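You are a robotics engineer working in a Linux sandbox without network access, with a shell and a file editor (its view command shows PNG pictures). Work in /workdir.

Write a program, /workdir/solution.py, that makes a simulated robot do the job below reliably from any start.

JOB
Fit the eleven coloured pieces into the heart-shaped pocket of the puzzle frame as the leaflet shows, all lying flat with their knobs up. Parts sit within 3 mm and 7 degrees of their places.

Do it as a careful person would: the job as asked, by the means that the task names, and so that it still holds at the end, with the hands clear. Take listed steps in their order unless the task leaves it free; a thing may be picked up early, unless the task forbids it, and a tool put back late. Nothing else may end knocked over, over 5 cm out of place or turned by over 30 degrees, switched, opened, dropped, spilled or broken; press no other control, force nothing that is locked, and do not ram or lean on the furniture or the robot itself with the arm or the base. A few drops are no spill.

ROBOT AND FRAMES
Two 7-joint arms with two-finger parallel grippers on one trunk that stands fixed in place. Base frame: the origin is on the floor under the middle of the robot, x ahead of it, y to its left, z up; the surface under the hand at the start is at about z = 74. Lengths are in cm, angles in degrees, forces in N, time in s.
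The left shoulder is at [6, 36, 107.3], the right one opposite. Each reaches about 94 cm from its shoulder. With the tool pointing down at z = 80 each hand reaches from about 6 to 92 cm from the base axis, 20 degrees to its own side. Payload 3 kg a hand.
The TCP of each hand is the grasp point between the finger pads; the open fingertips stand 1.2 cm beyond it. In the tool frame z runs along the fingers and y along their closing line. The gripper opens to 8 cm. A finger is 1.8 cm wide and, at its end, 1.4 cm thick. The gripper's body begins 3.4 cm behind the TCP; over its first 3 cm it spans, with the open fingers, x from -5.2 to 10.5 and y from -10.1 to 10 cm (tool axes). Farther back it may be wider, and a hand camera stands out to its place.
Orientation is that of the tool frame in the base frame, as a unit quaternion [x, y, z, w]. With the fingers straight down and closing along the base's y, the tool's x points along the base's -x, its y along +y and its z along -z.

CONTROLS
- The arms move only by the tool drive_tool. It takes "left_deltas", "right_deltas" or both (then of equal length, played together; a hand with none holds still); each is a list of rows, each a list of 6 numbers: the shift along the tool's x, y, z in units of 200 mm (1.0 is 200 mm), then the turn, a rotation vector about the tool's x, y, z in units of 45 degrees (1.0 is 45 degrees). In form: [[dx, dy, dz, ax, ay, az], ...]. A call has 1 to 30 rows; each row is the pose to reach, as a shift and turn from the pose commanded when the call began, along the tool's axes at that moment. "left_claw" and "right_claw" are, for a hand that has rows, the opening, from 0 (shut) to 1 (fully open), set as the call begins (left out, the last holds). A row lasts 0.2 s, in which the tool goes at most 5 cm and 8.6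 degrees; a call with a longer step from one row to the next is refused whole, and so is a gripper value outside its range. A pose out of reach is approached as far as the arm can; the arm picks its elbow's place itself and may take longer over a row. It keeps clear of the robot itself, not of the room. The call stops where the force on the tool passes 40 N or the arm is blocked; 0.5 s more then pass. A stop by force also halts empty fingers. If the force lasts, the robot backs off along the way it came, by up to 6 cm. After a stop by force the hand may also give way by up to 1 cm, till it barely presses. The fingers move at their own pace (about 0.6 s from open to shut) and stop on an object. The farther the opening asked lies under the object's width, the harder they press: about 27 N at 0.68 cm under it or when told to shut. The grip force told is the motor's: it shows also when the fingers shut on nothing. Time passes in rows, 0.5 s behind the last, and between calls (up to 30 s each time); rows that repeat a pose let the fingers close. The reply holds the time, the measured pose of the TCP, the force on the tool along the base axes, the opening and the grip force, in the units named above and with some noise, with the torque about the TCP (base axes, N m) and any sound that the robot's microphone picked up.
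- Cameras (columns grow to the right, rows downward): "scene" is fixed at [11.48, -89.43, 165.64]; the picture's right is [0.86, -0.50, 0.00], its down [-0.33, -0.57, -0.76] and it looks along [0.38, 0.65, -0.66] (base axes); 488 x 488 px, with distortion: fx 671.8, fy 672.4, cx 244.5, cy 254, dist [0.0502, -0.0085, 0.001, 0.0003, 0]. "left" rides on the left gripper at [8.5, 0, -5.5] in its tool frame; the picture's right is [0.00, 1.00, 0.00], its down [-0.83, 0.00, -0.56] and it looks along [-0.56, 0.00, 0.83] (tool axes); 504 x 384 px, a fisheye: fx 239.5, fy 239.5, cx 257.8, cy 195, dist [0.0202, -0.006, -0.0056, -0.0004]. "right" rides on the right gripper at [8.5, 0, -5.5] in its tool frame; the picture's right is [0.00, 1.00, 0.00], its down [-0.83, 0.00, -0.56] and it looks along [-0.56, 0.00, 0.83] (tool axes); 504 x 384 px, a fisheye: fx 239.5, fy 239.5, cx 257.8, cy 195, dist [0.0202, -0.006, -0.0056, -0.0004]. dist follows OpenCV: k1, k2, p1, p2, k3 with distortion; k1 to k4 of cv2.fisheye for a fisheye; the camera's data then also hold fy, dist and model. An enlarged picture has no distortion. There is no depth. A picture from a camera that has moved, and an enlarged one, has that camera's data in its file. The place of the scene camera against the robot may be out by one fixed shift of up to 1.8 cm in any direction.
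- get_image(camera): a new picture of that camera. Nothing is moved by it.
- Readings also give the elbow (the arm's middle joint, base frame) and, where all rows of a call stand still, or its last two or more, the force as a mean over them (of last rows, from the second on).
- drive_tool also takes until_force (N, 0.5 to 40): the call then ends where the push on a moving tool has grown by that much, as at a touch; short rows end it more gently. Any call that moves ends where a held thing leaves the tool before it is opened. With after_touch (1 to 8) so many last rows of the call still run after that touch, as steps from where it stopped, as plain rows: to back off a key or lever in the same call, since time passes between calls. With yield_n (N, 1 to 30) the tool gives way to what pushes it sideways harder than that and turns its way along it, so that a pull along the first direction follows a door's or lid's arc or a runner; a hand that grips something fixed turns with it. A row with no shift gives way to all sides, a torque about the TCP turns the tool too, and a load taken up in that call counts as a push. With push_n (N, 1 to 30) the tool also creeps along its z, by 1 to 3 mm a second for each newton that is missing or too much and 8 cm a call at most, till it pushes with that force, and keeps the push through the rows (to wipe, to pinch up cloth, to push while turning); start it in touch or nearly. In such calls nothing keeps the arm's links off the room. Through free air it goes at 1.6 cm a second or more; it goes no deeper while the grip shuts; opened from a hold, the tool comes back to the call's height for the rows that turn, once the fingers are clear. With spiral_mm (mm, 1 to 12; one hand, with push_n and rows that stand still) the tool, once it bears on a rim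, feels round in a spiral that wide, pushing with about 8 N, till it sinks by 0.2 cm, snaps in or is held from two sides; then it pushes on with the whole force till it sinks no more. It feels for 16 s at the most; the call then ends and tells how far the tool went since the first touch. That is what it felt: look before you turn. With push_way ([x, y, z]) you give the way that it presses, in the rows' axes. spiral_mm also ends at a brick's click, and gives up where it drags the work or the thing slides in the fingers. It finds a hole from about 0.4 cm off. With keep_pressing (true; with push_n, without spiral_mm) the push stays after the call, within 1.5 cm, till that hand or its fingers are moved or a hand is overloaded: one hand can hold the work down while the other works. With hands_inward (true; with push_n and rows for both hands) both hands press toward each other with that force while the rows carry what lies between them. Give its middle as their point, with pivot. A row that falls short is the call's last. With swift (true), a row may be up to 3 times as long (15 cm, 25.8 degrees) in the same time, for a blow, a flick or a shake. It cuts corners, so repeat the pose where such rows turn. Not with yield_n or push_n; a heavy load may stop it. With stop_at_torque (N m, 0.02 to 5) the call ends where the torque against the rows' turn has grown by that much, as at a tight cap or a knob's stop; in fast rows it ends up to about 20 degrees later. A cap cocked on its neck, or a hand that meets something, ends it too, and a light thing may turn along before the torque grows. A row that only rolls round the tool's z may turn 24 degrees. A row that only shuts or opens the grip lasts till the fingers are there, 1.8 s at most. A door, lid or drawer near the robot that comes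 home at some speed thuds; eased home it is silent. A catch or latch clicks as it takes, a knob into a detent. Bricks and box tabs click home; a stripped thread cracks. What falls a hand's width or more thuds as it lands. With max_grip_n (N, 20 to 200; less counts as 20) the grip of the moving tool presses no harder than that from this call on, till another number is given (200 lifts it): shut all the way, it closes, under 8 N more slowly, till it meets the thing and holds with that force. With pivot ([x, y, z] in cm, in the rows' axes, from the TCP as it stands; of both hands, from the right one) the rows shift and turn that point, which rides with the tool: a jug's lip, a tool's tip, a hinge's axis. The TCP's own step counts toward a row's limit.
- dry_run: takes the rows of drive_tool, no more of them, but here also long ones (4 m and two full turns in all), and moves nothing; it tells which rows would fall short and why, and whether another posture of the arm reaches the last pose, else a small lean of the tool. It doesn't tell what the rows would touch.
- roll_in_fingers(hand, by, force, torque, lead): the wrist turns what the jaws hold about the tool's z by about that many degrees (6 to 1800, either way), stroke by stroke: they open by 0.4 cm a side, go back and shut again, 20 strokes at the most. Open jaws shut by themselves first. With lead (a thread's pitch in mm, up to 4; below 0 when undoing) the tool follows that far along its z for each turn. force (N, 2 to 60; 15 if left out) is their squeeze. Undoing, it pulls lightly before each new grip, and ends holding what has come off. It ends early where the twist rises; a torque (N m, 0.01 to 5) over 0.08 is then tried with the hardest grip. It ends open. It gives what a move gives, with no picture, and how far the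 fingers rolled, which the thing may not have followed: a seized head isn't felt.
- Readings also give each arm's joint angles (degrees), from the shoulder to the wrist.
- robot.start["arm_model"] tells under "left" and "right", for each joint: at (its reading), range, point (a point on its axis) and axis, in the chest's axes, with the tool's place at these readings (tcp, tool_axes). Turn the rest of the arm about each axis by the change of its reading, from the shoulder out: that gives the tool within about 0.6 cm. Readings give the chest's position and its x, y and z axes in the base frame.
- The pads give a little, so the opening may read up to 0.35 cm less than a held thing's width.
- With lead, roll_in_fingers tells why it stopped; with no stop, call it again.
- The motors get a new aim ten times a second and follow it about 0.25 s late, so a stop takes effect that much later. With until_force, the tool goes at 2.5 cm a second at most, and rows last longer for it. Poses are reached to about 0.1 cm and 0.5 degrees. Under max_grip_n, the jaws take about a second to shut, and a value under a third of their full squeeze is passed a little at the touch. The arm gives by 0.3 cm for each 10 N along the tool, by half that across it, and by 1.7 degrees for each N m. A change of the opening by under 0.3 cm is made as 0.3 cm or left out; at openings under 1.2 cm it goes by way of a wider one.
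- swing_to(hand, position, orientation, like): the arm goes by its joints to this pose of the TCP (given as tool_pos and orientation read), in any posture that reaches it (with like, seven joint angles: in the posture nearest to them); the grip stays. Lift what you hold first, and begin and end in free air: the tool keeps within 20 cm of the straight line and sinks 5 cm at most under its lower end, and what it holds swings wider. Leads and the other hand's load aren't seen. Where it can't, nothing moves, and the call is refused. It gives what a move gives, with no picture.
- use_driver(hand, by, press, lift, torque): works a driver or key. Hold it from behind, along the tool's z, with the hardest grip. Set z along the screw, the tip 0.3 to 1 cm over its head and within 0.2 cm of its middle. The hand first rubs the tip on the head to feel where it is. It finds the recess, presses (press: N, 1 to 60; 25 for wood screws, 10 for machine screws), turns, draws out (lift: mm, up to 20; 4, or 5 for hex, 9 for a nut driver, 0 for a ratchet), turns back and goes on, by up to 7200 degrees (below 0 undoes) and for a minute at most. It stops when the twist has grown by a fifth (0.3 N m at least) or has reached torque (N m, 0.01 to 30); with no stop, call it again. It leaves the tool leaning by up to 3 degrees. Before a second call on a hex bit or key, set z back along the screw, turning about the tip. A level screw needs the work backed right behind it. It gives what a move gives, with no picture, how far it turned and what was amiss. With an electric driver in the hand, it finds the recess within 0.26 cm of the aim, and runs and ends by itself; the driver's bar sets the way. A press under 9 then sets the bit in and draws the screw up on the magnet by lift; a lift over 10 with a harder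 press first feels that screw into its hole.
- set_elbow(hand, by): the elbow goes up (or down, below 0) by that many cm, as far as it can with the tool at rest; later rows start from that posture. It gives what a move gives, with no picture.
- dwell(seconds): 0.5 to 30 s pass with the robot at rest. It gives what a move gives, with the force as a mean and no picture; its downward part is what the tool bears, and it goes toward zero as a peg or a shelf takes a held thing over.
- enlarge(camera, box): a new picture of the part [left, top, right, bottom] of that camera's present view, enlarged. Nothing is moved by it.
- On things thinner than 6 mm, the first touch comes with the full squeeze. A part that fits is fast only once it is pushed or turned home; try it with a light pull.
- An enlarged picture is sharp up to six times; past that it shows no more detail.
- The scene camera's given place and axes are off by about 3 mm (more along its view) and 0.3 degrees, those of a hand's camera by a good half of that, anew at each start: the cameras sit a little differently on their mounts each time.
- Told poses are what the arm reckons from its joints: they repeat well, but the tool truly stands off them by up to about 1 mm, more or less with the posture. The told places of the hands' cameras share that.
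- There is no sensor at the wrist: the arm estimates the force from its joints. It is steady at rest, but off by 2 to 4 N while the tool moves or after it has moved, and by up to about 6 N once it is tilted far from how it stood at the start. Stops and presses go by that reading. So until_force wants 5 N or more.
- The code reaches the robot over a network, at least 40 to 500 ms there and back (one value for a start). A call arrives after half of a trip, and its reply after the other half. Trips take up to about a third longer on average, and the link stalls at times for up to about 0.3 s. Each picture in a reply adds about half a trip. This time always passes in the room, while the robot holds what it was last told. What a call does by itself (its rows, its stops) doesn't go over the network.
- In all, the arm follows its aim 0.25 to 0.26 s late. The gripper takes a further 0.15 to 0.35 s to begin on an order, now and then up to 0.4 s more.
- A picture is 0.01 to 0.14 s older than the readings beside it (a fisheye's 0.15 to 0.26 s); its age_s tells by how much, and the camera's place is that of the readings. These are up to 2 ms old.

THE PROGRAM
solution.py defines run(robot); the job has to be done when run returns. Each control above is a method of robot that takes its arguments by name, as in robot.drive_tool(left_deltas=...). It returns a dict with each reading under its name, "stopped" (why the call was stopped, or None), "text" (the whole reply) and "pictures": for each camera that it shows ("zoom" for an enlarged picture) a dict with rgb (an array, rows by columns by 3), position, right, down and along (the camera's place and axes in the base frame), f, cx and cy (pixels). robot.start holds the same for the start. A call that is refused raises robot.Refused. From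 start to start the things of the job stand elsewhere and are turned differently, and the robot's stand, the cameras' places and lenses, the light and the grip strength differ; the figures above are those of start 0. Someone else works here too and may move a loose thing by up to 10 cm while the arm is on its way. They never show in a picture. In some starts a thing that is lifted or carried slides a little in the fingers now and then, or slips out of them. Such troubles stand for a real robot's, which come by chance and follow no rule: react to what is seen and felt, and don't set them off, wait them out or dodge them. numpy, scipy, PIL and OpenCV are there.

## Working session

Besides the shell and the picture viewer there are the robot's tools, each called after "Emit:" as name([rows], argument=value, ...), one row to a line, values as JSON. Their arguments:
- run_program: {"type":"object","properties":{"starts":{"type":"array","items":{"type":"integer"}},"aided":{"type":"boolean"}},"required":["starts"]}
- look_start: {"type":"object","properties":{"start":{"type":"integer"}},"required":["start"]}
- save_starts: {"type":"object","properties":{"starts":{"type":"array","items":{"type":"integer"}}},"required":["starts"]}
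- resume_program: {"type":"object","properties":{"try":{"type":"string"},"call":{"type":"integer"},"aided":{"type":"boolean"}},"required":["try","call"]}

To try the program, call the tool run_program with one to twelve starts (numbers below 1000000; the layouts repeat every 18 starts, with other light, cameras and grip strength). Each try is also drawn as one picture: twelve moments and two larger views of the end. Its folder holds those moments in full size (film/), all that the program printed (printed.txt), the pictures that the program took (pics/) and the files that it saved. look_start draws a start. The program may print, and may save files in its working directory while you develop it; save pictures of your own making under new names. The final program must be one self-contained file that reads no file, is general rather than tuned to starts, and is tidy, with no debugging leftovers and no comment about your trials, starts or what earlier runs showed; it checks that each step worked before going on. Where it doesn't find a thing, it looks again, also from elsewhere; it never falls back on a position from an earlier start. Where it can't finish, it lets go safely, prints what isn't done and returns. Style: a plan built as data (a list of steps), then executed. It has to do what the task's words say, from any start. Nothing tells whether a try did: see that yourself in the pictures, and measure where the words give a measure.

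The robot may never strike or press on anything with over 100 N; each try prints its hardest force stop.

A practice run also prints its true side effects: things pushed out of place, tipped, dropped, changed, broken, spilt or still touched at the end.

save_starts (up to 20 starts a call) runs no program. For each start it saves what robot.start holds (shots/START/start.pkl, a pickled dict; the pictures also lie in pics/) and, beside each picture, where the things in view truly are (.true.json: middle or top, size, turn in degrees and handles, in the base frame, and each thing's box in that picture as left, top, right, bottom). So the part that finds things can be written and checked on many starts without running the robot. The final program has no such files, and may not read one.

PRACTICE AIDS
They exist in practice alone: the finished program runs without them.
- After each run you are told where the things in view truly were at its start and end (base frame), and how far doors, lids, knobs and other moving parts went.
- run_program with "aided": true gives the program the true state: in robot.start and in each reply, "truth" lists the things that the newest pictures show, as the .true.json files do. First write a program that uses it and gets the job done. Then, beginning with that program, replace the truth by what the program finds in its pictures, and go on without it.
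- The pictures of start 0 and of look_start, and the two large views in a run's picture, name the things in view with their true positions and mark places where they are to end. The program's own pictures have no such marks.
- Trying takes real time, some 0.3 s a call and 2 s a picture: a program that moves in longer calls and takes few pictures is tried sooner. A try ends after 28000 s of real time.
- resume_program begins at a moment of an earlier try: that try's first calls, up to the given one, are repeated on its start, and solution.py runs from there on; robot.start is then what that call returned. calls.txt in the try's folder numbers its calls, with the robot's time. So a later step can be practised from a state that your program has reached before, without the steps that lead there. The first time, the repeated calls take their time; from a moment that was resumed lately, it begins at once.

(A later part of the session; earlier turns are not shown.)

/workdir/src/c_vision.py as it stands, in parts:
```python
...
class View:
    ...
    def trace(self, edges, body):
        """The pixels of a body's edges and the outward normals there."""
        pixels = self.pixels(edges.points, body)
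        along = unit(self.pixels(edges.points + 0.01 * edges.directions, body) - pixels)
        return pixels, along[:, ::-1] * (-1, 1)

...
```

```bash
cd /workdir; for d in runs/021_*; do echo "$d false: $(grep -c 'lower_in.*False' $d/trace.txt) dry: $(grep -c ' dry ' $d/trace.txt) slip: $(grep -c SLIP $d/trace.txt) minroom: $(grep ways_in $d/trace.txt | awk '{print $NF}' | sort -n | head -1)"; done; grep -H 'lower_in.*False' runs/021_*/trace.txt | cut -c1-120; ls runs/021_start96
```

```text
runs/021_start69 false: 1 dry: 0 slip: 1 minroom: 0.16
runs/021_start70 false: 0 dry: 0 slip: 1 minroom: 0.60
runs/021_start71 false: 0 dry: 0 slip: 2 minroom: 0.56
runs/021_start72 false: 0 dry: 0 slip: 2 minroom: 0.36
runs/021_start73 false: 0 dry: 0 slip: 3 minroom: 0.31
runs/021_start74 false: 1 dry: 0 slip: 1 minroom: 0.28
runs/021_start75 false: 0 dry: 0 slip: 0 minroom: 0.19
runs/021_start76 false: 6 dry: 0 slip: 1 minroom: -0.72
runs/021_start77 false: 0 dry: 0 slip: 2 minroom: 0.32
runs/021_start78 false: 0 dry: 0 slip: 2 minroom: 0.23
runs/021_start80 false: 1 dry: 0 slip: 0 minroom: 0.23
runs/021_start96 false: 3 dry: 0 slip: 4 minroom: -0.45
runs/021_start69/trace.txt: 690.6 #449 lower_in red (0, 0, 0) False
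runs/021_start74/trace.txt: 474.1 #343 lower_in red (0, 0, 0) False
runs/021_start76/trace.txt: 285.8 #221 lower_in green (0, 0, 0) False
runs/021_start76/trace.txt: 298.1 #232 lower_in green (0, 0, 0) False
runs/021_start76/trace.txt: 314.5 #246 lower_in green (0.07, 0, 0) False
runs/021_start76/trace.txt: 366.4 #289 lower_in purple (0, 0, 0) False
runs/021_start76/trace.txt: 382.7 #303 lower_in purple (0, 0, 0) False
runs/021_start76/trace.txt: 398.9 #317 lower_in purple (0.07, 0, 0) False
runs/021_start80/trace.txt: 517.3 #348 lower_in red (0, 0, 0) False
runs/021_start96/trace.txt: 609.1 #342 lower_in purple (0, 0, 0) False
runs/021_start96/trace.txt: 625.2 #353 lower_in purple (0, 0, 0) False
runs/021_start96/trace.txt: 646.4 #367 lower_in purple (0.07, 0, 0) False
calls.txt
film
film.png
log.pkl
pics
printed.txt
solution.py
trace.txt
```

View /workdir/runs/021_start96/film.png

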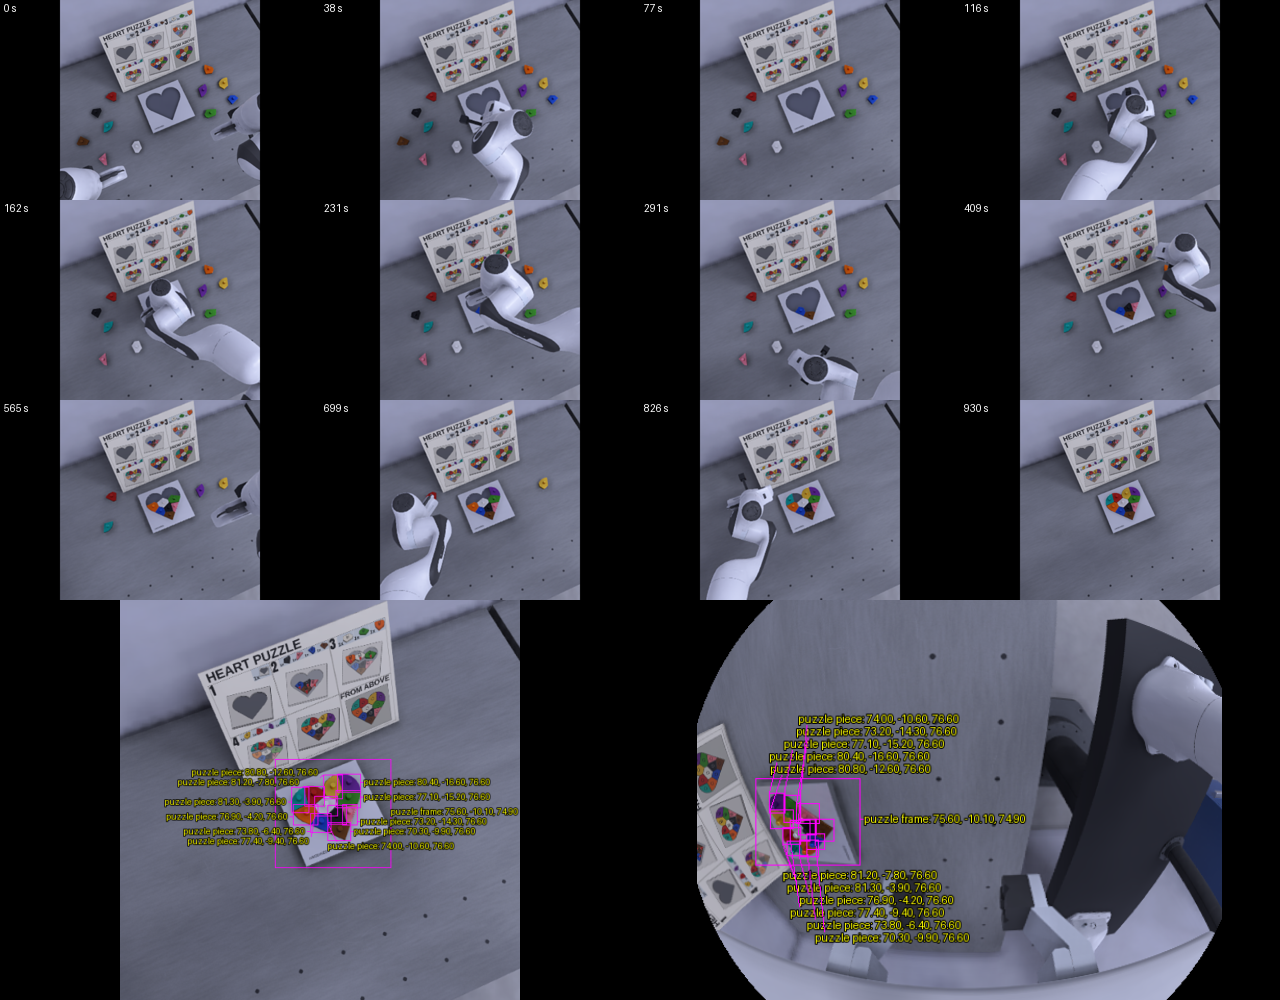

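```bash
cd /workdir; awk '/#(19[0-9]|2[0-9][0-9]|3[0-3][0-9]) /' runs/021_start76/trace.txt | grep -vE "inspect_grip|identify|steer h 1.[369]" | cut -c1-235; echo; awk '/#(28[0-9]|29[0-9]|3[0-8][0-9]) /' runs/021_start96/trace.txt | grep -vE "inspect_grip.*[0-9] $|identify |steer h 1.[369]" | cut -c1-255
```

```text
 249.6 #192 steer h 1.05 [ 0.06  0.48  0.64 -0.17] [0.5, 0.1, -0.6]
 250.9 #193 steer h 0.80 [ 0.66 -0.32  0.34  0.3 ] [0.5, -0.2, -0.2]
 252.3 #194 steer h 0.55 [-0.24  0.38  0.44  0.3 ] [-0.1, -0.3, 0.2]
 253.7 #195 steer h 0.35 [-0.35  0.44  0.34 -0.17] [0.1, 0.1, 0.1]
 255.2 #197 steer h 0.15 [ 0.68 -0.32 -0.06 -0.31] [-0.3, -0.2, 0.1]
 256.5 #198 steer h 0.05 [-0.02 -0.42 -0.26  0.16] [-0.2, -0.3, -0.4]
 256.5 #198 lower_in white (0, 0, 0) True
 259.4 #201 inspect_pocket [ 69.54  -8.8   73.95 -73.32] bro(-0.2 -1.1 -0.1|81) blu(-0.3 -0.9 -0.2|92) bla(0.3 -0.8 0.3|81) pin(0.3 -0.7 -0.1|81) ora(1.4 -0.6 -0.8|92) whi(2.0 -1.0 0.5|87)
 259.4 #202 choose_grasp green right 0.0 [ 47.49 -24.11  76.64  35.02  -0.    -0.  ] [ 72.2  -12.97  77.7  146.68  -0.    -0.  ]
 270.8 #209 pick green green 1.21 0.91 [-0.02  0.01  0.06] [36.9, 11.4, -18.5, 149.8, 10.1, 19.7, -25.8]
 275.0 #213 inspect_pocket [ 69.51  -8.85  73.95 -73.49] bro(-0.2 -1.1 -0.1|0) blu(-0.3 -0.9 -0.2|0) bla(0.3 -0.8 0.3|0) pin(0.3 -0.7 -0.1|0) ora(1.7 -0.6 -0.8|96) whi(2.1 -1.3 0.3|97)
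 275.0 #213 ways_in green [1.8 2.6 1.5] [1.8 2.2 2. ] room 0.03
 281.7 #218 steer h 1.05 [-0.36  0.38 -0.23  0.21] [0.0, 1.0, -0.7]
 283.1 #219 steer h 0.80 [ 0.34 -0.42 -0.13  0.21] [-0.1, 0.7, -1.4]
 284.4 #220 steer h 0.55 [-0.21  1.07  0.67 -0.29] [0.4, 1.7, 0.6]
 285.8 #221 steer h 0.35 [-0.14  1.1   2.57 -0.26] [-0.5, 3.5, 2.9]
 285.8 #221 lower_in green (0, 0, 0) False
 287.6 #224 inspect_pocket [ 69.48  -8.83  73.96 -73.51] bro(-0.2 -1.1 -0.1|0) blu(-0.3 -0.9 -0.2|0) bla(0.3 -0.8 0.3|0) pin(0.3 -0.7 -0.1|0) ora(1.9 -0.6 -0.9|96) whi(2.1 -1.3 0.3|93)
 287.6 #224 ways_in green [1.8 2.6 1.5] [1.8 2.2 2. ] room 0.03
 294.0 #229 steer h 1.05 [-0.15 -0.07  0.49  0.02] [-0.3, 0.1, -1.3]
 295.4 #230 steer h 0.80 [ 0.15 -0.07 -0.01  0.02] [-0.3, 0.8, -2.1]
 296.7 #231 steer h 0.55 [0.21 0.42 0.99 0.02] [-0.4, 1.3, 0.4]
 298.1 #232 steer h 0.35 [-0.14  1.    2.09  0.02] [-0.7, 2.2, 1.5]
 298.1 #232 lower_in green (0, 0, 0) False
 299.9 #235 inspect_pocket [ 69.51  -8.81  74.   -73.52] bro(-0.2 -1.1 -0.1|0) blu(-0.3 -0.9 -0.2|0) bla(0.3 -0.8 0.3|0) pin(0.3 -0.7 -0.1|0) ora(1.9 -0.7 -0.8|95) whi(2.1 -1.4 0.3|93)
 299.9 #235 ways_in green [1.8 2.6 1.5] [1.8 2.2 2. ] room 0.01
 310.4 #243 steer h 1.05 [-0.28  0.03 -0.21  0.19] [-0.9, 0.0, -0.7]
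 311.8 #244 steer h 0.80 [-0.08 -0.07  0.29  0.19] [-0.2, 0.5, -0.7]
 313.2 #245 steer h 0.55 [ 0.12 -0.1   1.   -0.29] [0.5, 0.8, 1.2]
 314.5 #246 steer h 0.35 [-0.05  0.09  2.59 -0.03] [-0.8, 0.4, 3.1]
 314.5 #246 lower_in green (0.07, 0, 0) False
 316.1 #249 inspect_pocket [ 69.48  -8.85  73.95 -73.49] bro(-0.2 -1.1 -0.1|0) blu(-0.3 -0.9 -0.2|0) bla(0.3 -0.8 0.3|0) pin(0.3 -0.7 -0.1|0) ora(2.0 -0.5 -0.8|95) whi(2.0 -1.3 0.2|94)
 316.1 #249 ways_in green [1.8 2.4 2. ] [1.8 2.2 2. ] room 0.05
 326.6 #257 steer h 1.05 [0.17 0.04 0.47 0.25] [-0.4, 0.4, -1.2]
 328.0 #258 steer h 0.80 [ 0.14 -0.02  0.57  0.25] [-0.2, 1.0, -0.8]
 329.4 #259 steer h 0.55 [ 0.43  0.17  0.87 -0.37] [0.0, 0.9, 0.0]
 330.7 #260 steer h 0.35 [0.27 0.51 2.07 0.36] [-0.6, 2.3, 2.9]
 332.8 #262 steer h 0.15 [-1.09  1.57 -1.46 -0.08] [-0.2, 3.7, 0.6]
 334.1 #263 steer h 0.05 [-1.06  1.53 -0.86 -0.18] [-1.6, 3.6, 3.2]
 334.1 #263 lower_in green (-0.07, 0, 0) True
 337.3 #266 inspect_pocket [ 69.48  -8.82  73.98 -73.54] bro(-0.2 -1.1 -0.1|0) blu(-0.3 -0.9 -0.2|0) bla(0.3 -0.8 0.3|97) pin(-0.0 -0.9 0.0|93) ora(2.0 -0.7 -0.7|93) whi(1.8 -1.4 0.4|99) gre(1.1 1.3 1.8|80)
 337.3 #267 choose_grasp purple right 0.0 [ 63.2  -39.69  76.64  63.18  -0.    -0.  ] [ 75.89 -13.63  77.73  26.46  -0.    -0.  ]
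 349.2 #274 pick purple purple 1.22 0.97 [-0.07  0.01  0.08] [11.6, 27.4, -14.3, 122.2, 12.5, 31.7, -74.8]
 351.8 #278 inspect_pocket [ 69.5   -8.81  73.97 -73.47] bro(-0.2 -1.1 -0.1|0) blu(-0.3 -0.9 -0.2|0) bla(0.3 -0.8 0.3|88) pin(0.1 -0.2 -0.2|97) ora(2.0 -0.7 -0.7|0) whi(2.0 -1.1 0.5|94) gre(1.8 1.8 2.5|79)
 351.8 #278 ways_in purple [0.4 1.2 2. ] [0.4 1.2 2. ] room -0.72
 362.3 #286 steer h 1.05 [-0.38  0.22  0.07  0.24] [-0.8, 0.3, -0.7]
 363.7 #287 steer h 0.80 [-0.5   0.47  0.17  0.24] [-1.3, 0.2, -0.5]
 365.1 #288 steer h 0.55 [-0.25  0.75  0.57 -0.23] [-1.7, 0.9, 0.2]
 366.4 #289 steer h 0.35 [-0.09  0.76  2.47 -0.34] [-2.3, 2.7, 2.7]
 366.4 #289 lower_in purple (0, 0, 0) False
 368.1 #292 inspect_pocket [ 69.5   -8.81  73.95 -73.49] bro(-0.2 -1.1 -0.1|0) blu(-0.3 -0.9 -0.2|0) bla(0.3 -0.8 0.3|97) pin(0.1 -0.2 -0.3|98) ora(2.0 -0.7 -0.7|0) whi(1.6 -1.1 0.7|99) gre(1.2 1.0 2.2|78)
 368.1 #292 ways_in purple [-0.2  0.8  2. ] [-0.2  0.8  2. ] room -0.24
 378.6 #300 steer h 1.05 [ 0.26 -0.4  -0.52 -0.22] [-0.9, -0.2, -1.5]
 380.0 #301 steer h 0.80 [ 0.22 -0.23  0.48  0.26] [-0.4, -0.3, -1.5]
 381.4 #302 steer h 0.55 [0.21 0.02 0.98 0.15] [-0.2, 1.0, 0.2]
 382.7 #303 steer h 0.35 [0.12 0.27 2.68 0.15] [0.8, 1.9, 2.5]
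 382.7 #303 lower_in purple (0, 0, 0) False
 384.3 #306 inspect_pocket [ 69.5   -8.81  73.93 -73.48] bro(-0.2 -1.1 -0.1|0) blu(-0.3 -0.9 -0.2|0) bla(0.3 -0.8 0.3|91) pin(0.0 -0.3 -0.3|97) ora(2.0 -0.7 -0.7|0) whi(0.8 -1.2 0.5|98) gre(0.5 0.2 2.2|81)
 384.3 #306 ways_in purple [-0.6  0.4  2. ] [0.  0.2 1.5] room 0.21
 394.9 #314 steer h 1.05 [-0.21 -0.15  0.26  0.25] [-1.5, -0.3, -1.7]
 396.2 #315 steer h 0.80 [-0.31  0.05  0.16  0.25] [-1.3, -0.6, -0.8]
 397.6 #316 steer h 0.55 [-0.06  0.53  1.16 -0.22] [-0.9, 0.4, 1.3]
 398.9 #317 steer h 0.35 [-0.19  0.69  2.86 -0.33] [-0.2, 1.8, 3.3]
 398.9 #317 lower_in purple (0.07, 0, 0) False
 400.5 #320 inspect_pocket [ 69.52  -8.82  73.92 -73.5 ] bro(-0.2 -1.1 -0.1|0) blu(-0.3 -0.9 -0.2|0) bla(0.3 -0.8 0.3|92) pin(-0.0 -0.3 -0.3|98) ora(2.0 -0.7 -0.7|0) whi(0.7 -1.2 0.5|92) gre(0.3 0.2 2.2|83)
 400.5 #320 ways_in purple [-0.6  0.2  2. ] [0.  0.2 1. ] room 0.24
 408.3 #326 steer h 1.05 [-0.45  0.44  0.45 -0.03] [-0.7, 0.5, -1.4]
 409.7 #327 steer h 0.80 [ 0.05  0.04  0.05 -0.03] [0.0, 0.3, -1.6]
 411.1 #328 steer h 0.55 [ 0.05  0.14  0.65 -0.03] [0.1, 0.1, -1.7]
 412.4 #329 steer h 0.35 [ 0.05  0.04  0.45 -0.03] [0.5, -0.3, -1.3]
 413.9 #331 steer h 0.15 [-0.03  0.98  0.44 -0.05] [0.6, 1.9, -0.5]
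 415.2 #332 steer h 0.05 [-0.14  0.83  0.54 -0.16] [0.7, 3.5, -0.2]
 415.2 #332 lower_in purple (-0.07, 0, 0) True
 418.0 #335 inspect_pocket [ 69.47  -8.8   73.9  -73.44] bro(-0.2 -1.1 -0.1|0) blu(-0.3 -0.9 -0.2|0) bla(0.3 -0.8 0.3|86) pin(-0.0 -0.3 -0.3|98) ora(2.0 -0.7 -0.7|0) whi(0.7 -1.2 0.3|87) gre(0.4 0.1 2.1|82) pur(0.4 0.3 0.7|95)
 418.0 #336 choose_grasp teal right 0.0 [61.56 10.96 76.64 46.47 -0.   -0.  ] [ 73.08  -1.42  77.65 161.56  -0.    -0.  ]

 504.1 #281 inspect_grip green change [ 0.02  0.05 -0.53 -0.32] lean 0.8 share 0.63 SLIP
 504.1 #282 inspect_pocket [ 75.64 -10.15  74.06 -89.94] bro(-0.1 -0.8 0.0|0) blu(0.2 -0.7 0.4|0) bla(1.7 -0.7 -0.4|0) pin(0.1 -0.7 0.2|0) ora(0.7 -1.5 0.3|93) whi(0.4 -0.3 0.1|94)
 504.1 #282 ways_in green [1.  2.6 2. ] [0.4 0.2 0. ] room 0.89
 514.0 #287 steer h 1.05 [0.01 0.27 0.27 0.2 ] [-2.2, 0.1, 0.1]
 515.6 #288 steer h 0.80 [ 0.91 -0.03  0.17  0.2 ] [-1.6, 0.5, -0.1]
 517.3 #289 steer h 0.55 [ 0.11 -0.03 -0.03 -0.27] [-0.8, 0.5, 0.4]
 519.0 #290 steer h 0.35 [ 0.21 -0.23 -0.33 -0.27] [-0.8, 0.3, 0.1]
 521.3 #292 steer h 0.15 [-0.29  0.56  0.57  0.31] [-1.1, -0.4, -0.3]
 522.9 #293 steer h 0.05 [-0.31  0.31  0.48 -0.16] [0.8, 1.5, -0.7]
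 522.9 #293 lower_in green (0, 0, 0) True
 526.3 #296 inspect_pocket [ 75.64 -10.16  74.03 -89.93] bro(-0.1 -0.7 0.0|99) blu(0.2 -0.7 0.4|0) bla(1.7 -0.7 -0.4|0) pin(0.0 -0.4 0.2|98) ora(0.7 -1.5 0.3|90) whi(0.4 -0.3 0.2|90) gre(0.9 1.0 -0.2|90)
 526.3 #297 choose_grasp purple right 0.0 [ 76.19 -30.29  76.67 102.33  -0.    -0.  ] [ 80.44 -16.58  77.78 170.07  -0.    -0.  ]
 540.5 #304 pick purple purple 1.23 0.94 [-0.08 -0.    0.1 ] [3.7, 44.6, 1.4, 89.4, -1.4, 46.0, -96.5]
 542.4 #306 MISHAP the right hand stopped short: stopped in row 4 (right hand): the held thing left the tool; the commanded pose is now the measured one
 554.3 #314 survey [ 75.68 -10.19  74.02 -89.92] [ 90.75 -15.25  74.02   2.  ] [-58.51  48.16] pur(77 -29 -151) tea(77 18 77) yel(76 -41 -103) red(90 12 -41)
 571.1 #319 inspect_pocket [ 75.61 -10.15  74.04 -89.94] bro(0.0 -0.7 -0.0|92) blu(0.5 -0.8 0.4|86) bla(1.7 -0.7 -0.4|99) pin(0.2 -0.5 0.1|97) ora(0.7 -1.5 0.4|78) whi(0.6 -0.3 0.2|100) gre(0.9 1.1 -0.5|98)
 577.0 #322 inspect_pocket [ 75.68 -10.16  74.04 -89.93] bro(0.0 -0.8 -0.1|94) blu(0.3 -0.6 0.4|89) bla(1.7 -0.7 -0.4|72) pin(0.0 -0.5 -0.1|96) ora(0.7 -1.3 0.3|95) whi(0.6 -0.2 0.3|93) gre(1.0 1.2 -0.4|95)
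 577.0 #323 choose_grasp purple right 0.0 [ 76.59 -28.95  76.67  59.17  -0.    -0.  ] [ 80.48 -16.58  77.79 120.07  -0.    -0.  ]
 591.0 #330 pick purple purple 1.23 0.94 [0.01 0.   0.08] [12.3, 46.1, -8.0, 86.9, 7.8, 47.6, -57.7]
 594.4 #333 inspect_grip purple change [ 0.01 -0.01 -0.18 -1.77] lean 0.1 share 0.98 SLIP
 594.4 #334 inspect_pocket [ 75.64 -10.15  74.04 -89.93] bro(0.0 -0.8 -0.1|0) blu(0.3 -0.6 0.4|0) bla(1.7 -0.7 -0.4|0) pin(0.0 -0.5 -0.1|0) ora(0.7 -1.3 0.3|0) whi(0.6 -0.2 0.3|0) gre(1.0 1.2 -0.4|0)
 594.4 #334 ways_in purple [0.8 0.2 0. ] [ 1.   0.  -0.5] room -0.45
 604.0 #339 steer h 1.05 [ 0.4  -0.07 -0.33  0.03] [-0.2, 0.9, -1.1]
 605.7 #340 steer h 0.80 [-0.5   0.53 -0.33  0.03] [-0.5, 0.3, -0.3]
 607.5 #341 steer h 0.55 [-0.17  0.88  0.67  0.03] [-2.3, 1.6, 3.2]
 609.1 #342 steer h 0.35 [-0.07  0.98  2.57  0.03] [-5.9, 1.8, 7.0]
 609.1 #342 lower_in purple (0, 0, 0) False
 611.0 #345 inspect_pocket [ 75.65 -10.14  74.07 -89.93] bro(0.0 -0.8 -0.1|0) blu(0.3 -0.6 0.4|0) bla(1.7 -0.7 -0.4|0) pin(0.0 -0.5 -0.1|0) ora(0.7 -1.3 0.3|0) whi(0.6 -0.2 0.3|0) gre(1.0 1.2 -0.4|0)
 611.0 #345 ways_in purple [0.8 0.2 0. ] [ 1.   0.  -0.5] room -0.45
 620.1 #350 steer h 1.05 [-0.41  0.32  0.28  0.04] [0.1, 0.6, -1.9]
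 621.8 #351 steer h 0.80 [-0.41  0.42  0.58  0.04] [0.1, 0.6, -0.4]
 623.5 #352 steer h 0.55 [-0.39  0.57  0.28  0.04] [0.3, 0.2, 0.8]
 625.2 #353 steer h 0.35 [-0.19  0.67  2.28  0.04] [-2.5, 1.6, 4.1]
 625.2 #353 lower_in purple (0, 0, 0) False
 627.0 #356 inspect_pocket [ 75.64 -10.15  74.06 -89.92] bro(0.0 -0.8 -0.1|0) blu(0.3 -0.6 0.4|0) bla(1.7 -0.7 -0.4|0) pin(0.0 -0.5 -0.1|0) ora(0.7 -1.3 0.3|0) whi(0.6 -0.2 0.3|0) gre(1.0 1.2 -0.4|0)
 627.0 #356 ways_in purple [0.8 0.2 0. ] [ 1.   0.  -0.5] room -0.45
 641.2 #364 steer h 1.05 [-0.59  0.12  0.43 -0.01] [-0.7, -0.6, -1.3]
 642.9 #365 steer h 0.80 [-0.49 -0.08  0.23 -0.01] [0.0, -1.2, -0.4]
 644.6 #366 steer h 0.55 [-0.04  0.19  1.43 -0.01] [-0.2, -0.7, 2.6]
 646.4 #367 steer h 0.35 [ 0.14  0.21  3.43 -0.01] [-0.8, 0.3, 5.9]
 646.4 #367 lower_in purple (0.07, 0, 0) False
 648.3 #370 inspect_pocket [ 75.64 -10.15  74.05 -89.96] bro(0.0 -0.8 -0.1|0) blu(0.3 -0.6 0.4|0) bla(1.7 -0.7 -0.4|0) pin(0.0 -0.5 -0.1|0) ora(0.7 -1.3 0.3|0) whi(0.6 -0.2 0.3|0) gre(1.0 1.2 -0.4|0)
 648.3 #370 ways_in purple [0.8 0.2 0. ] [ 1.   0.  -0.5] room -0.45
 657.3 #375 steer h 1.05 [-0.25  0.11  0.29 -0.02] [-1.6, 0.1, -0.3]
 659.0 #376 steer h 0.80 [ 0.15  0.01  0.49 -0.02] [-0.9, -0.2, -1.4]
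 660.7 #377 steer h 0.55 [ 0.28  0.36  0.69 -0.02] [-1.2, 0.2, 0.5]
 662.4 #378 steer h 0.35 [-0.52  0.06 -0.21 -0.18] [-1.5, 1.9, 0.7]
 664.7 #380 steer h 0.15 [0.05 1.01 1.71 0.31] [-2.5, 3.2, 1.6]
 666.4 #381 steer h 0.05 [-0.05  1.31  1.21  0.31] [-2.5, 3.9, 1.6]
 666.4 #381 lower_in purple (-0.07, 0, 0) True
 670.1 #384 inspect_pocket [ 75.65 -10.18  74.04 -89.93] bro(0.0 -0.8 -0.1|0) blu(0.3 -0.6 0.4|0) bla(1.7 -0.7 -0.4|0) pin(0.2 -0.7 -0.0|94) ora(0.7 -1.3 0.3|0) whi(0.3 -0.3 0.3|97) gre(0.1 0.4 -1.0|80) pur(0.1 0.3 -0.1|96)
 676.3 #387 choose_grasp teal left 0.0 [76.96 18.46 76.67 37.31 -0.   -0.  ] [  81.2    -4.13   77.79 -129.93   -0.     -0.  ]
```

```bash
cd /workdir; awk '/#(1[4-9][0-9]|20[01]) /' runs/021_start76/trace.txt | grep -vE "identify|steer h 1.[369]" | cut -c1-200; cat > dev/j6.py <<'E'
import re,glob,sys,numpy as np,collections
np.set_printoptions(suppress=True,precision=2,linewidth=200)
D=collections.defaultdict(list); M=collections.defaultdict(list); fails=collections.Counter(); rooms=collections.defaultdict(list)
num=r'[-\d.]+'
for d in sorted(sum((glob.glob(f'/workdir/runs/{r}_*/trace.txt') for r in sys.argv[1:]),[])):
    T=open(d).read().splitlines(); seat=None; steers=[]
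    for k,l in enumerate(T):
        if ' ways_in ' in l:
            g=re.findall(r'\[([^\]]*)\]',l); seat=np.array(g[-1].split(),float); steers=[]; room=float(l.split()[-1])
        if ' steer ' in l: steers.append((float(l.split()[4]),np.array(re.findall(r'\[([^\]]*)\]',l)[0].split(),float)))
        if ' lower_in ' in l:
            n=l.split()[3]; rooms[n].append(room)
            if l.endswith('False'): fails[n]+=1
            elif 'inspect_pocket' in T[k+1]:
                e=np.array(re.findall(r'\((\S+) (\S+) (\S+)\|',T[k+1])[-1],float); D[n].append(np.r_[e-seat,e])
                for h,m in steers: M[h].append(m)
for n in D:
    a=np.array(D[n]); print('%-7s'%n,len(a),'fails',fails[n],'off seat mean',a[:,:3].mean(0),'sd',a[:,:3].std(0),'max',np.hypot(a[:,0],a[:,1]).max().round(1),'| placed mean',a[:,3:].mean(0),'max %.1f'%np.hypot(a[:,3],a[:,4]).max(),'room med %.2f min %.2f'%(np.median(rooms[n]),min(rooms[n])))
for h in sorted(M,reverse=True): a=np.array(M[h]); print(h,len(a),'rms',np.sqrt((a**2).mean(0)),'z mean %.2f'%a[:,2].mean(),'z max %.1f'%a[:,2].max())
E
python3 dev/j6.py 020 021
```

```text
 181.5 #140 inspect_grip pink change [ 0.    0.    0.   -0.06] lean 0.0 share 0.92 
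 183.0 #141 steer h 0.15 [-0.13  0.21  0.01 -0.24] [-0.6, 0.6, 0.4]
 184.3 #142 steer h 0.05 [-0.34  0.11 -0.09  0.33] [0.0, 1.1, 0.4]
 184.3 #142 lower_in pink (0, 0, 0) True
 187.1 #145 inspect_pocket [ 69.45  -8.77  73.94 -73.59] bro(0.4 -0.9 0.0|97) blu(0.4 -0.7 0.2|99) bla(0.2 -1.1 0.6|87) pin(-0.2 -0.7 0.5|95)
 192.7 #148 choose_grasp orange right 0.0 [ 48.32 -34.33  76.64  42.    -0.    -0.  ] [ 69.49  -2.65  77.69 186.41  -0.    -0.  ]
 202.9 #155 pick orange orange 1.22 0.95 [-0.06  0.01  0.04] [-1.2, 9.7, 3.5, 151.7, -2.4, 18.6, -38.0]
 209.2 #159 inspect_grip orange change [ 0.   0.  -0.   0.1] lean 0.0 share 0.97 
 209.2 #160 inspect_pocket [ 69.57  -8.91  74.11 -73.5 ] bro(0.1 -0.8 0.1|96) blu(0.1 -0.7 0.2|93) bla(0.6 -1.1 0.5|70) pin(-0.4 -0.8 0.4|98)
 209.2 #160 ways_in orange [1.  1.2 0. ] [ 0.2 -1.   0. ] room 1.62
 211.5 #162 inspect_grip orange change [-0.    0.    0.    0.07] lean 0.0 share 1.0 
 215.7 #165 steer h 1.05 [-0.4   0.42  0.09 -0.26] [-0.5, 0.7, -1.3]
 217.1 #166 steer h 0.80 [ 0.1   0.32  0.19 -0.26] [-0.7, 1.1, -1.7]
 218.4 #167 steer h 0.55 [ 0.25  0.11 -0.01  0.2 ] [-1.1, 0.7, -1.4]
 219.8 #168 steer h 0.35 [0.15 0.21 0.29 0.2 ] [-0.9, 0.7, -1.9]
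 219.8 #169 inspect_grip orange change [0.   0.01 0.   0.11] lean 0.0 share 0.92 
 221.3 #170 steer h 0.15 [ 0.71 -0.33 -0.09 -0.26] [-0.1, 0.6, -1.2]
 222.6 #171 steer h 0.05 [-0.49  0.37  0.01 -0.26] [0.2, 0.2, -1.5]
 222.6 #171 lower_in orange (0, 0, 0) True
 225.7 #174 inspect_pocket [ 69.52  -8.83  74.08 -73.49] bro(-0.2 -0.7 0.1|96) blu(0.1 -0.8 0.0|86) bla(0.5 -0.9 0.3|70) pin(-0.4 -0.8 0.4|0) ora(1.5 -0.9 -0.3|91)
 225.7 #175 choose_grasp white right 0.0 [50.04  6.57 76.64 64.22 -0.   -0.  ] [70.97 -7.51 77.83 21.51 -0.   -0.  ]
 239.6 #182 pick white white 1.21 0.98 [0.  0.  0.1] [59.3, 32.9, -15.4, 112.6, 14.3, 36.4, -30.0]
 243.1 #186 inspect_grip white change [-0.   -0.   -0.   -0.11] lean 0.0 share 0.98 
 243.1 #187 inspect_pocket [ 69.53  -8.83  73.95 -73.39] bro(-0.2 -0.9 -0.0|81) blu(-0.1 -0.8 -0.1|89) bla(0.3 -0.8 0.3|74) pin(0.2 -0.7 0.2|80) ora(1.5 -0.6 -0.6|87)
 243.1 #187 ways_in white [2.6 1.4 0. ] [ 1.  -0.6  0. ] room 1.63
 245.4 #189 inspect_grip white change [-0.   -0.    0.   -0.04] lean 0.0 share 0.9 
 249.6 #192 steer h 1.05 [ 0.06  0.48  0.64 -0.17] [0.5, 0.1, -0.6]
 250.9 #193 steer h 0.80 [ 0.66 -0.32  0.34  0.3 ] [0.5, -0.2, -0.2]
 252.3 #194 steer h 0.55 [-0.24  0.38  0.44  0.3 ] [-0.1, -0.3, 0.2]
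 253.7 #195 steer h 0.35 [-0.35  0.44  0.34 -0.17] [0.1, 0.1, 0.1]
 253.7 #196 inspect_grip white change [-0.   -0.   -0.   -0.14] lean 0.0 share 0.95 
 255.2 #197 steer h 0.15 [ 0.68 -0.32 -0.06 -0.31] [-0.3, -0.2, 0.1]
 256.5 #198 steer h 0.05 [-0.02 -0.42 -0.26  0.16] [-0.2, -0.3, -0.4]
 256.5 #198 lower_in white (0, 0, 0) True
 259.4 #201 inspect_pocket [ 69.54  -8.8   73.95 -73.32] bro(-0.2 -1.1 -0.1|81) blu(-0.3 -0.9 -0.2|92) bla(0.3 -0.8 0.3|81) pin(0.3 -0.7 -0.1|81) ora(1.4 -0.6 -0.8|92) whi(2.0 -1.0 0.5|87)
brown   24 fails 0 off seat mean [-0.03  0.23 -0.08] sd [0.28 0.3  0.21] max 1.2 | placed mean [-0.03 -0.38 -0.08] max 0.8 room med 1.60 min 1.60
blue    24 fails 0 off seat mean [0.11 0.06 0.05] sd [0.25 0.26 0.2 ] max 0.9 | placed mean [ 0.26 -0.67  0.05] max 1.2 room med 1.61 min 1.60
black   24 fails 0 off seat mean [-0.1  -0.05 -0.07] sd [0.49 0.4  0.21] max 1.1 | placed mean [-0.27 -0.89 -0.01] max 1.7 room med 1.65 min 1.60
pink    24 fails 0 off seat mean [0.   0.12 0.  ] sd [0.38 0.55 0.36] max 2.1 | placed mean [-0.27 -0.74  0.02] max 1.7 room med 1.53 min 0.87
orange  24 fails 0 off seat mean [ 0.17  0.18 -0.07] sd [0.4  0.34 0.3 ] max 1.3 | placed mean [ 0.36 -0.72 -0.07] max 1.7 room med 1.62 min 1.59
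white   24 fails 0 off seat mean [ 0.1  -0.03  0.05] sd [0.45 0.48 0.23] max 1.1 | placed mean [ 0.08 -0.6   0.05] max 2.2 room med 1.61 min 1.59
green   24 fails 3 off seat mean [-0.05  0.15 -0.14] sd [0.39 0.49 0.27] max 1.1 | placed mean [-0.16 -0.43  0.49] max 2.0 room med 0.97 min 0.01
purple  24 fails 6 off seat mean [-0.3   0.08 -0.06] sd [0.37 0.4  0.3 ] max 0.9 | placed mean [ 0.22 -0.39 -0.68] max 1.4 room med 0.37 min -0.72
teal    24 fails 0 off seat mean [ 0.1  -0.13  0.08] sd [0.43 0.48 0.26] max 1.1 | placed mean [-0.1  -0.5   0.56] max 1.4 room med 0.73 min 0.22
yellow  24 fails 0 off seat mean [0.19 0.01 0.35] sd [0.42 0.4  0.48] max 1.2 | placed mean [ 0.37 -0.62  0.29] max 1.5 room med 0.54 min 0.23
red     24 fails 4 off seat mean [ 0.19 -0.17 -0.  ] sd [0.46 0.41 0.22] max 1.7 | placed mean [ 0.23 -0.16 -0.  ] max 1.7 room med 0.46 min 0.19
1.9 264 rms [0.29 0.3  0.26 0.17] z mean -0.04 z max 0.6
1.6 264 rms [0.27 0.28 0.3  0.16] z mean 0.07 z max 0.9
1.35 434 rms [0.31 0.34 0.32 0.18] z mean -0.05 z max 1.0
1.05 264 rms [0.29 0.29 0.32 0.18] z mean 0.10 z max 1.1
0.8 264 rms [0.29 0.27 0.32 0.2 ] z mean 0.02 z max 0.8
0.55 264 rms [0.29 0.32 0.34 0.22] z mean 0.02 z max 1.8
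0.35 264 rms [0.31 0.27 0.39 0.19] z mean 0.16 z max 2.1
0.15 264 rms [0.35 0.38 0.44 0.2 ] z mean -0.04 z max 2.0
0.05 264 rms [0.3  0.35 0.51 0.18] z mean 0.09 z max 1.6
```

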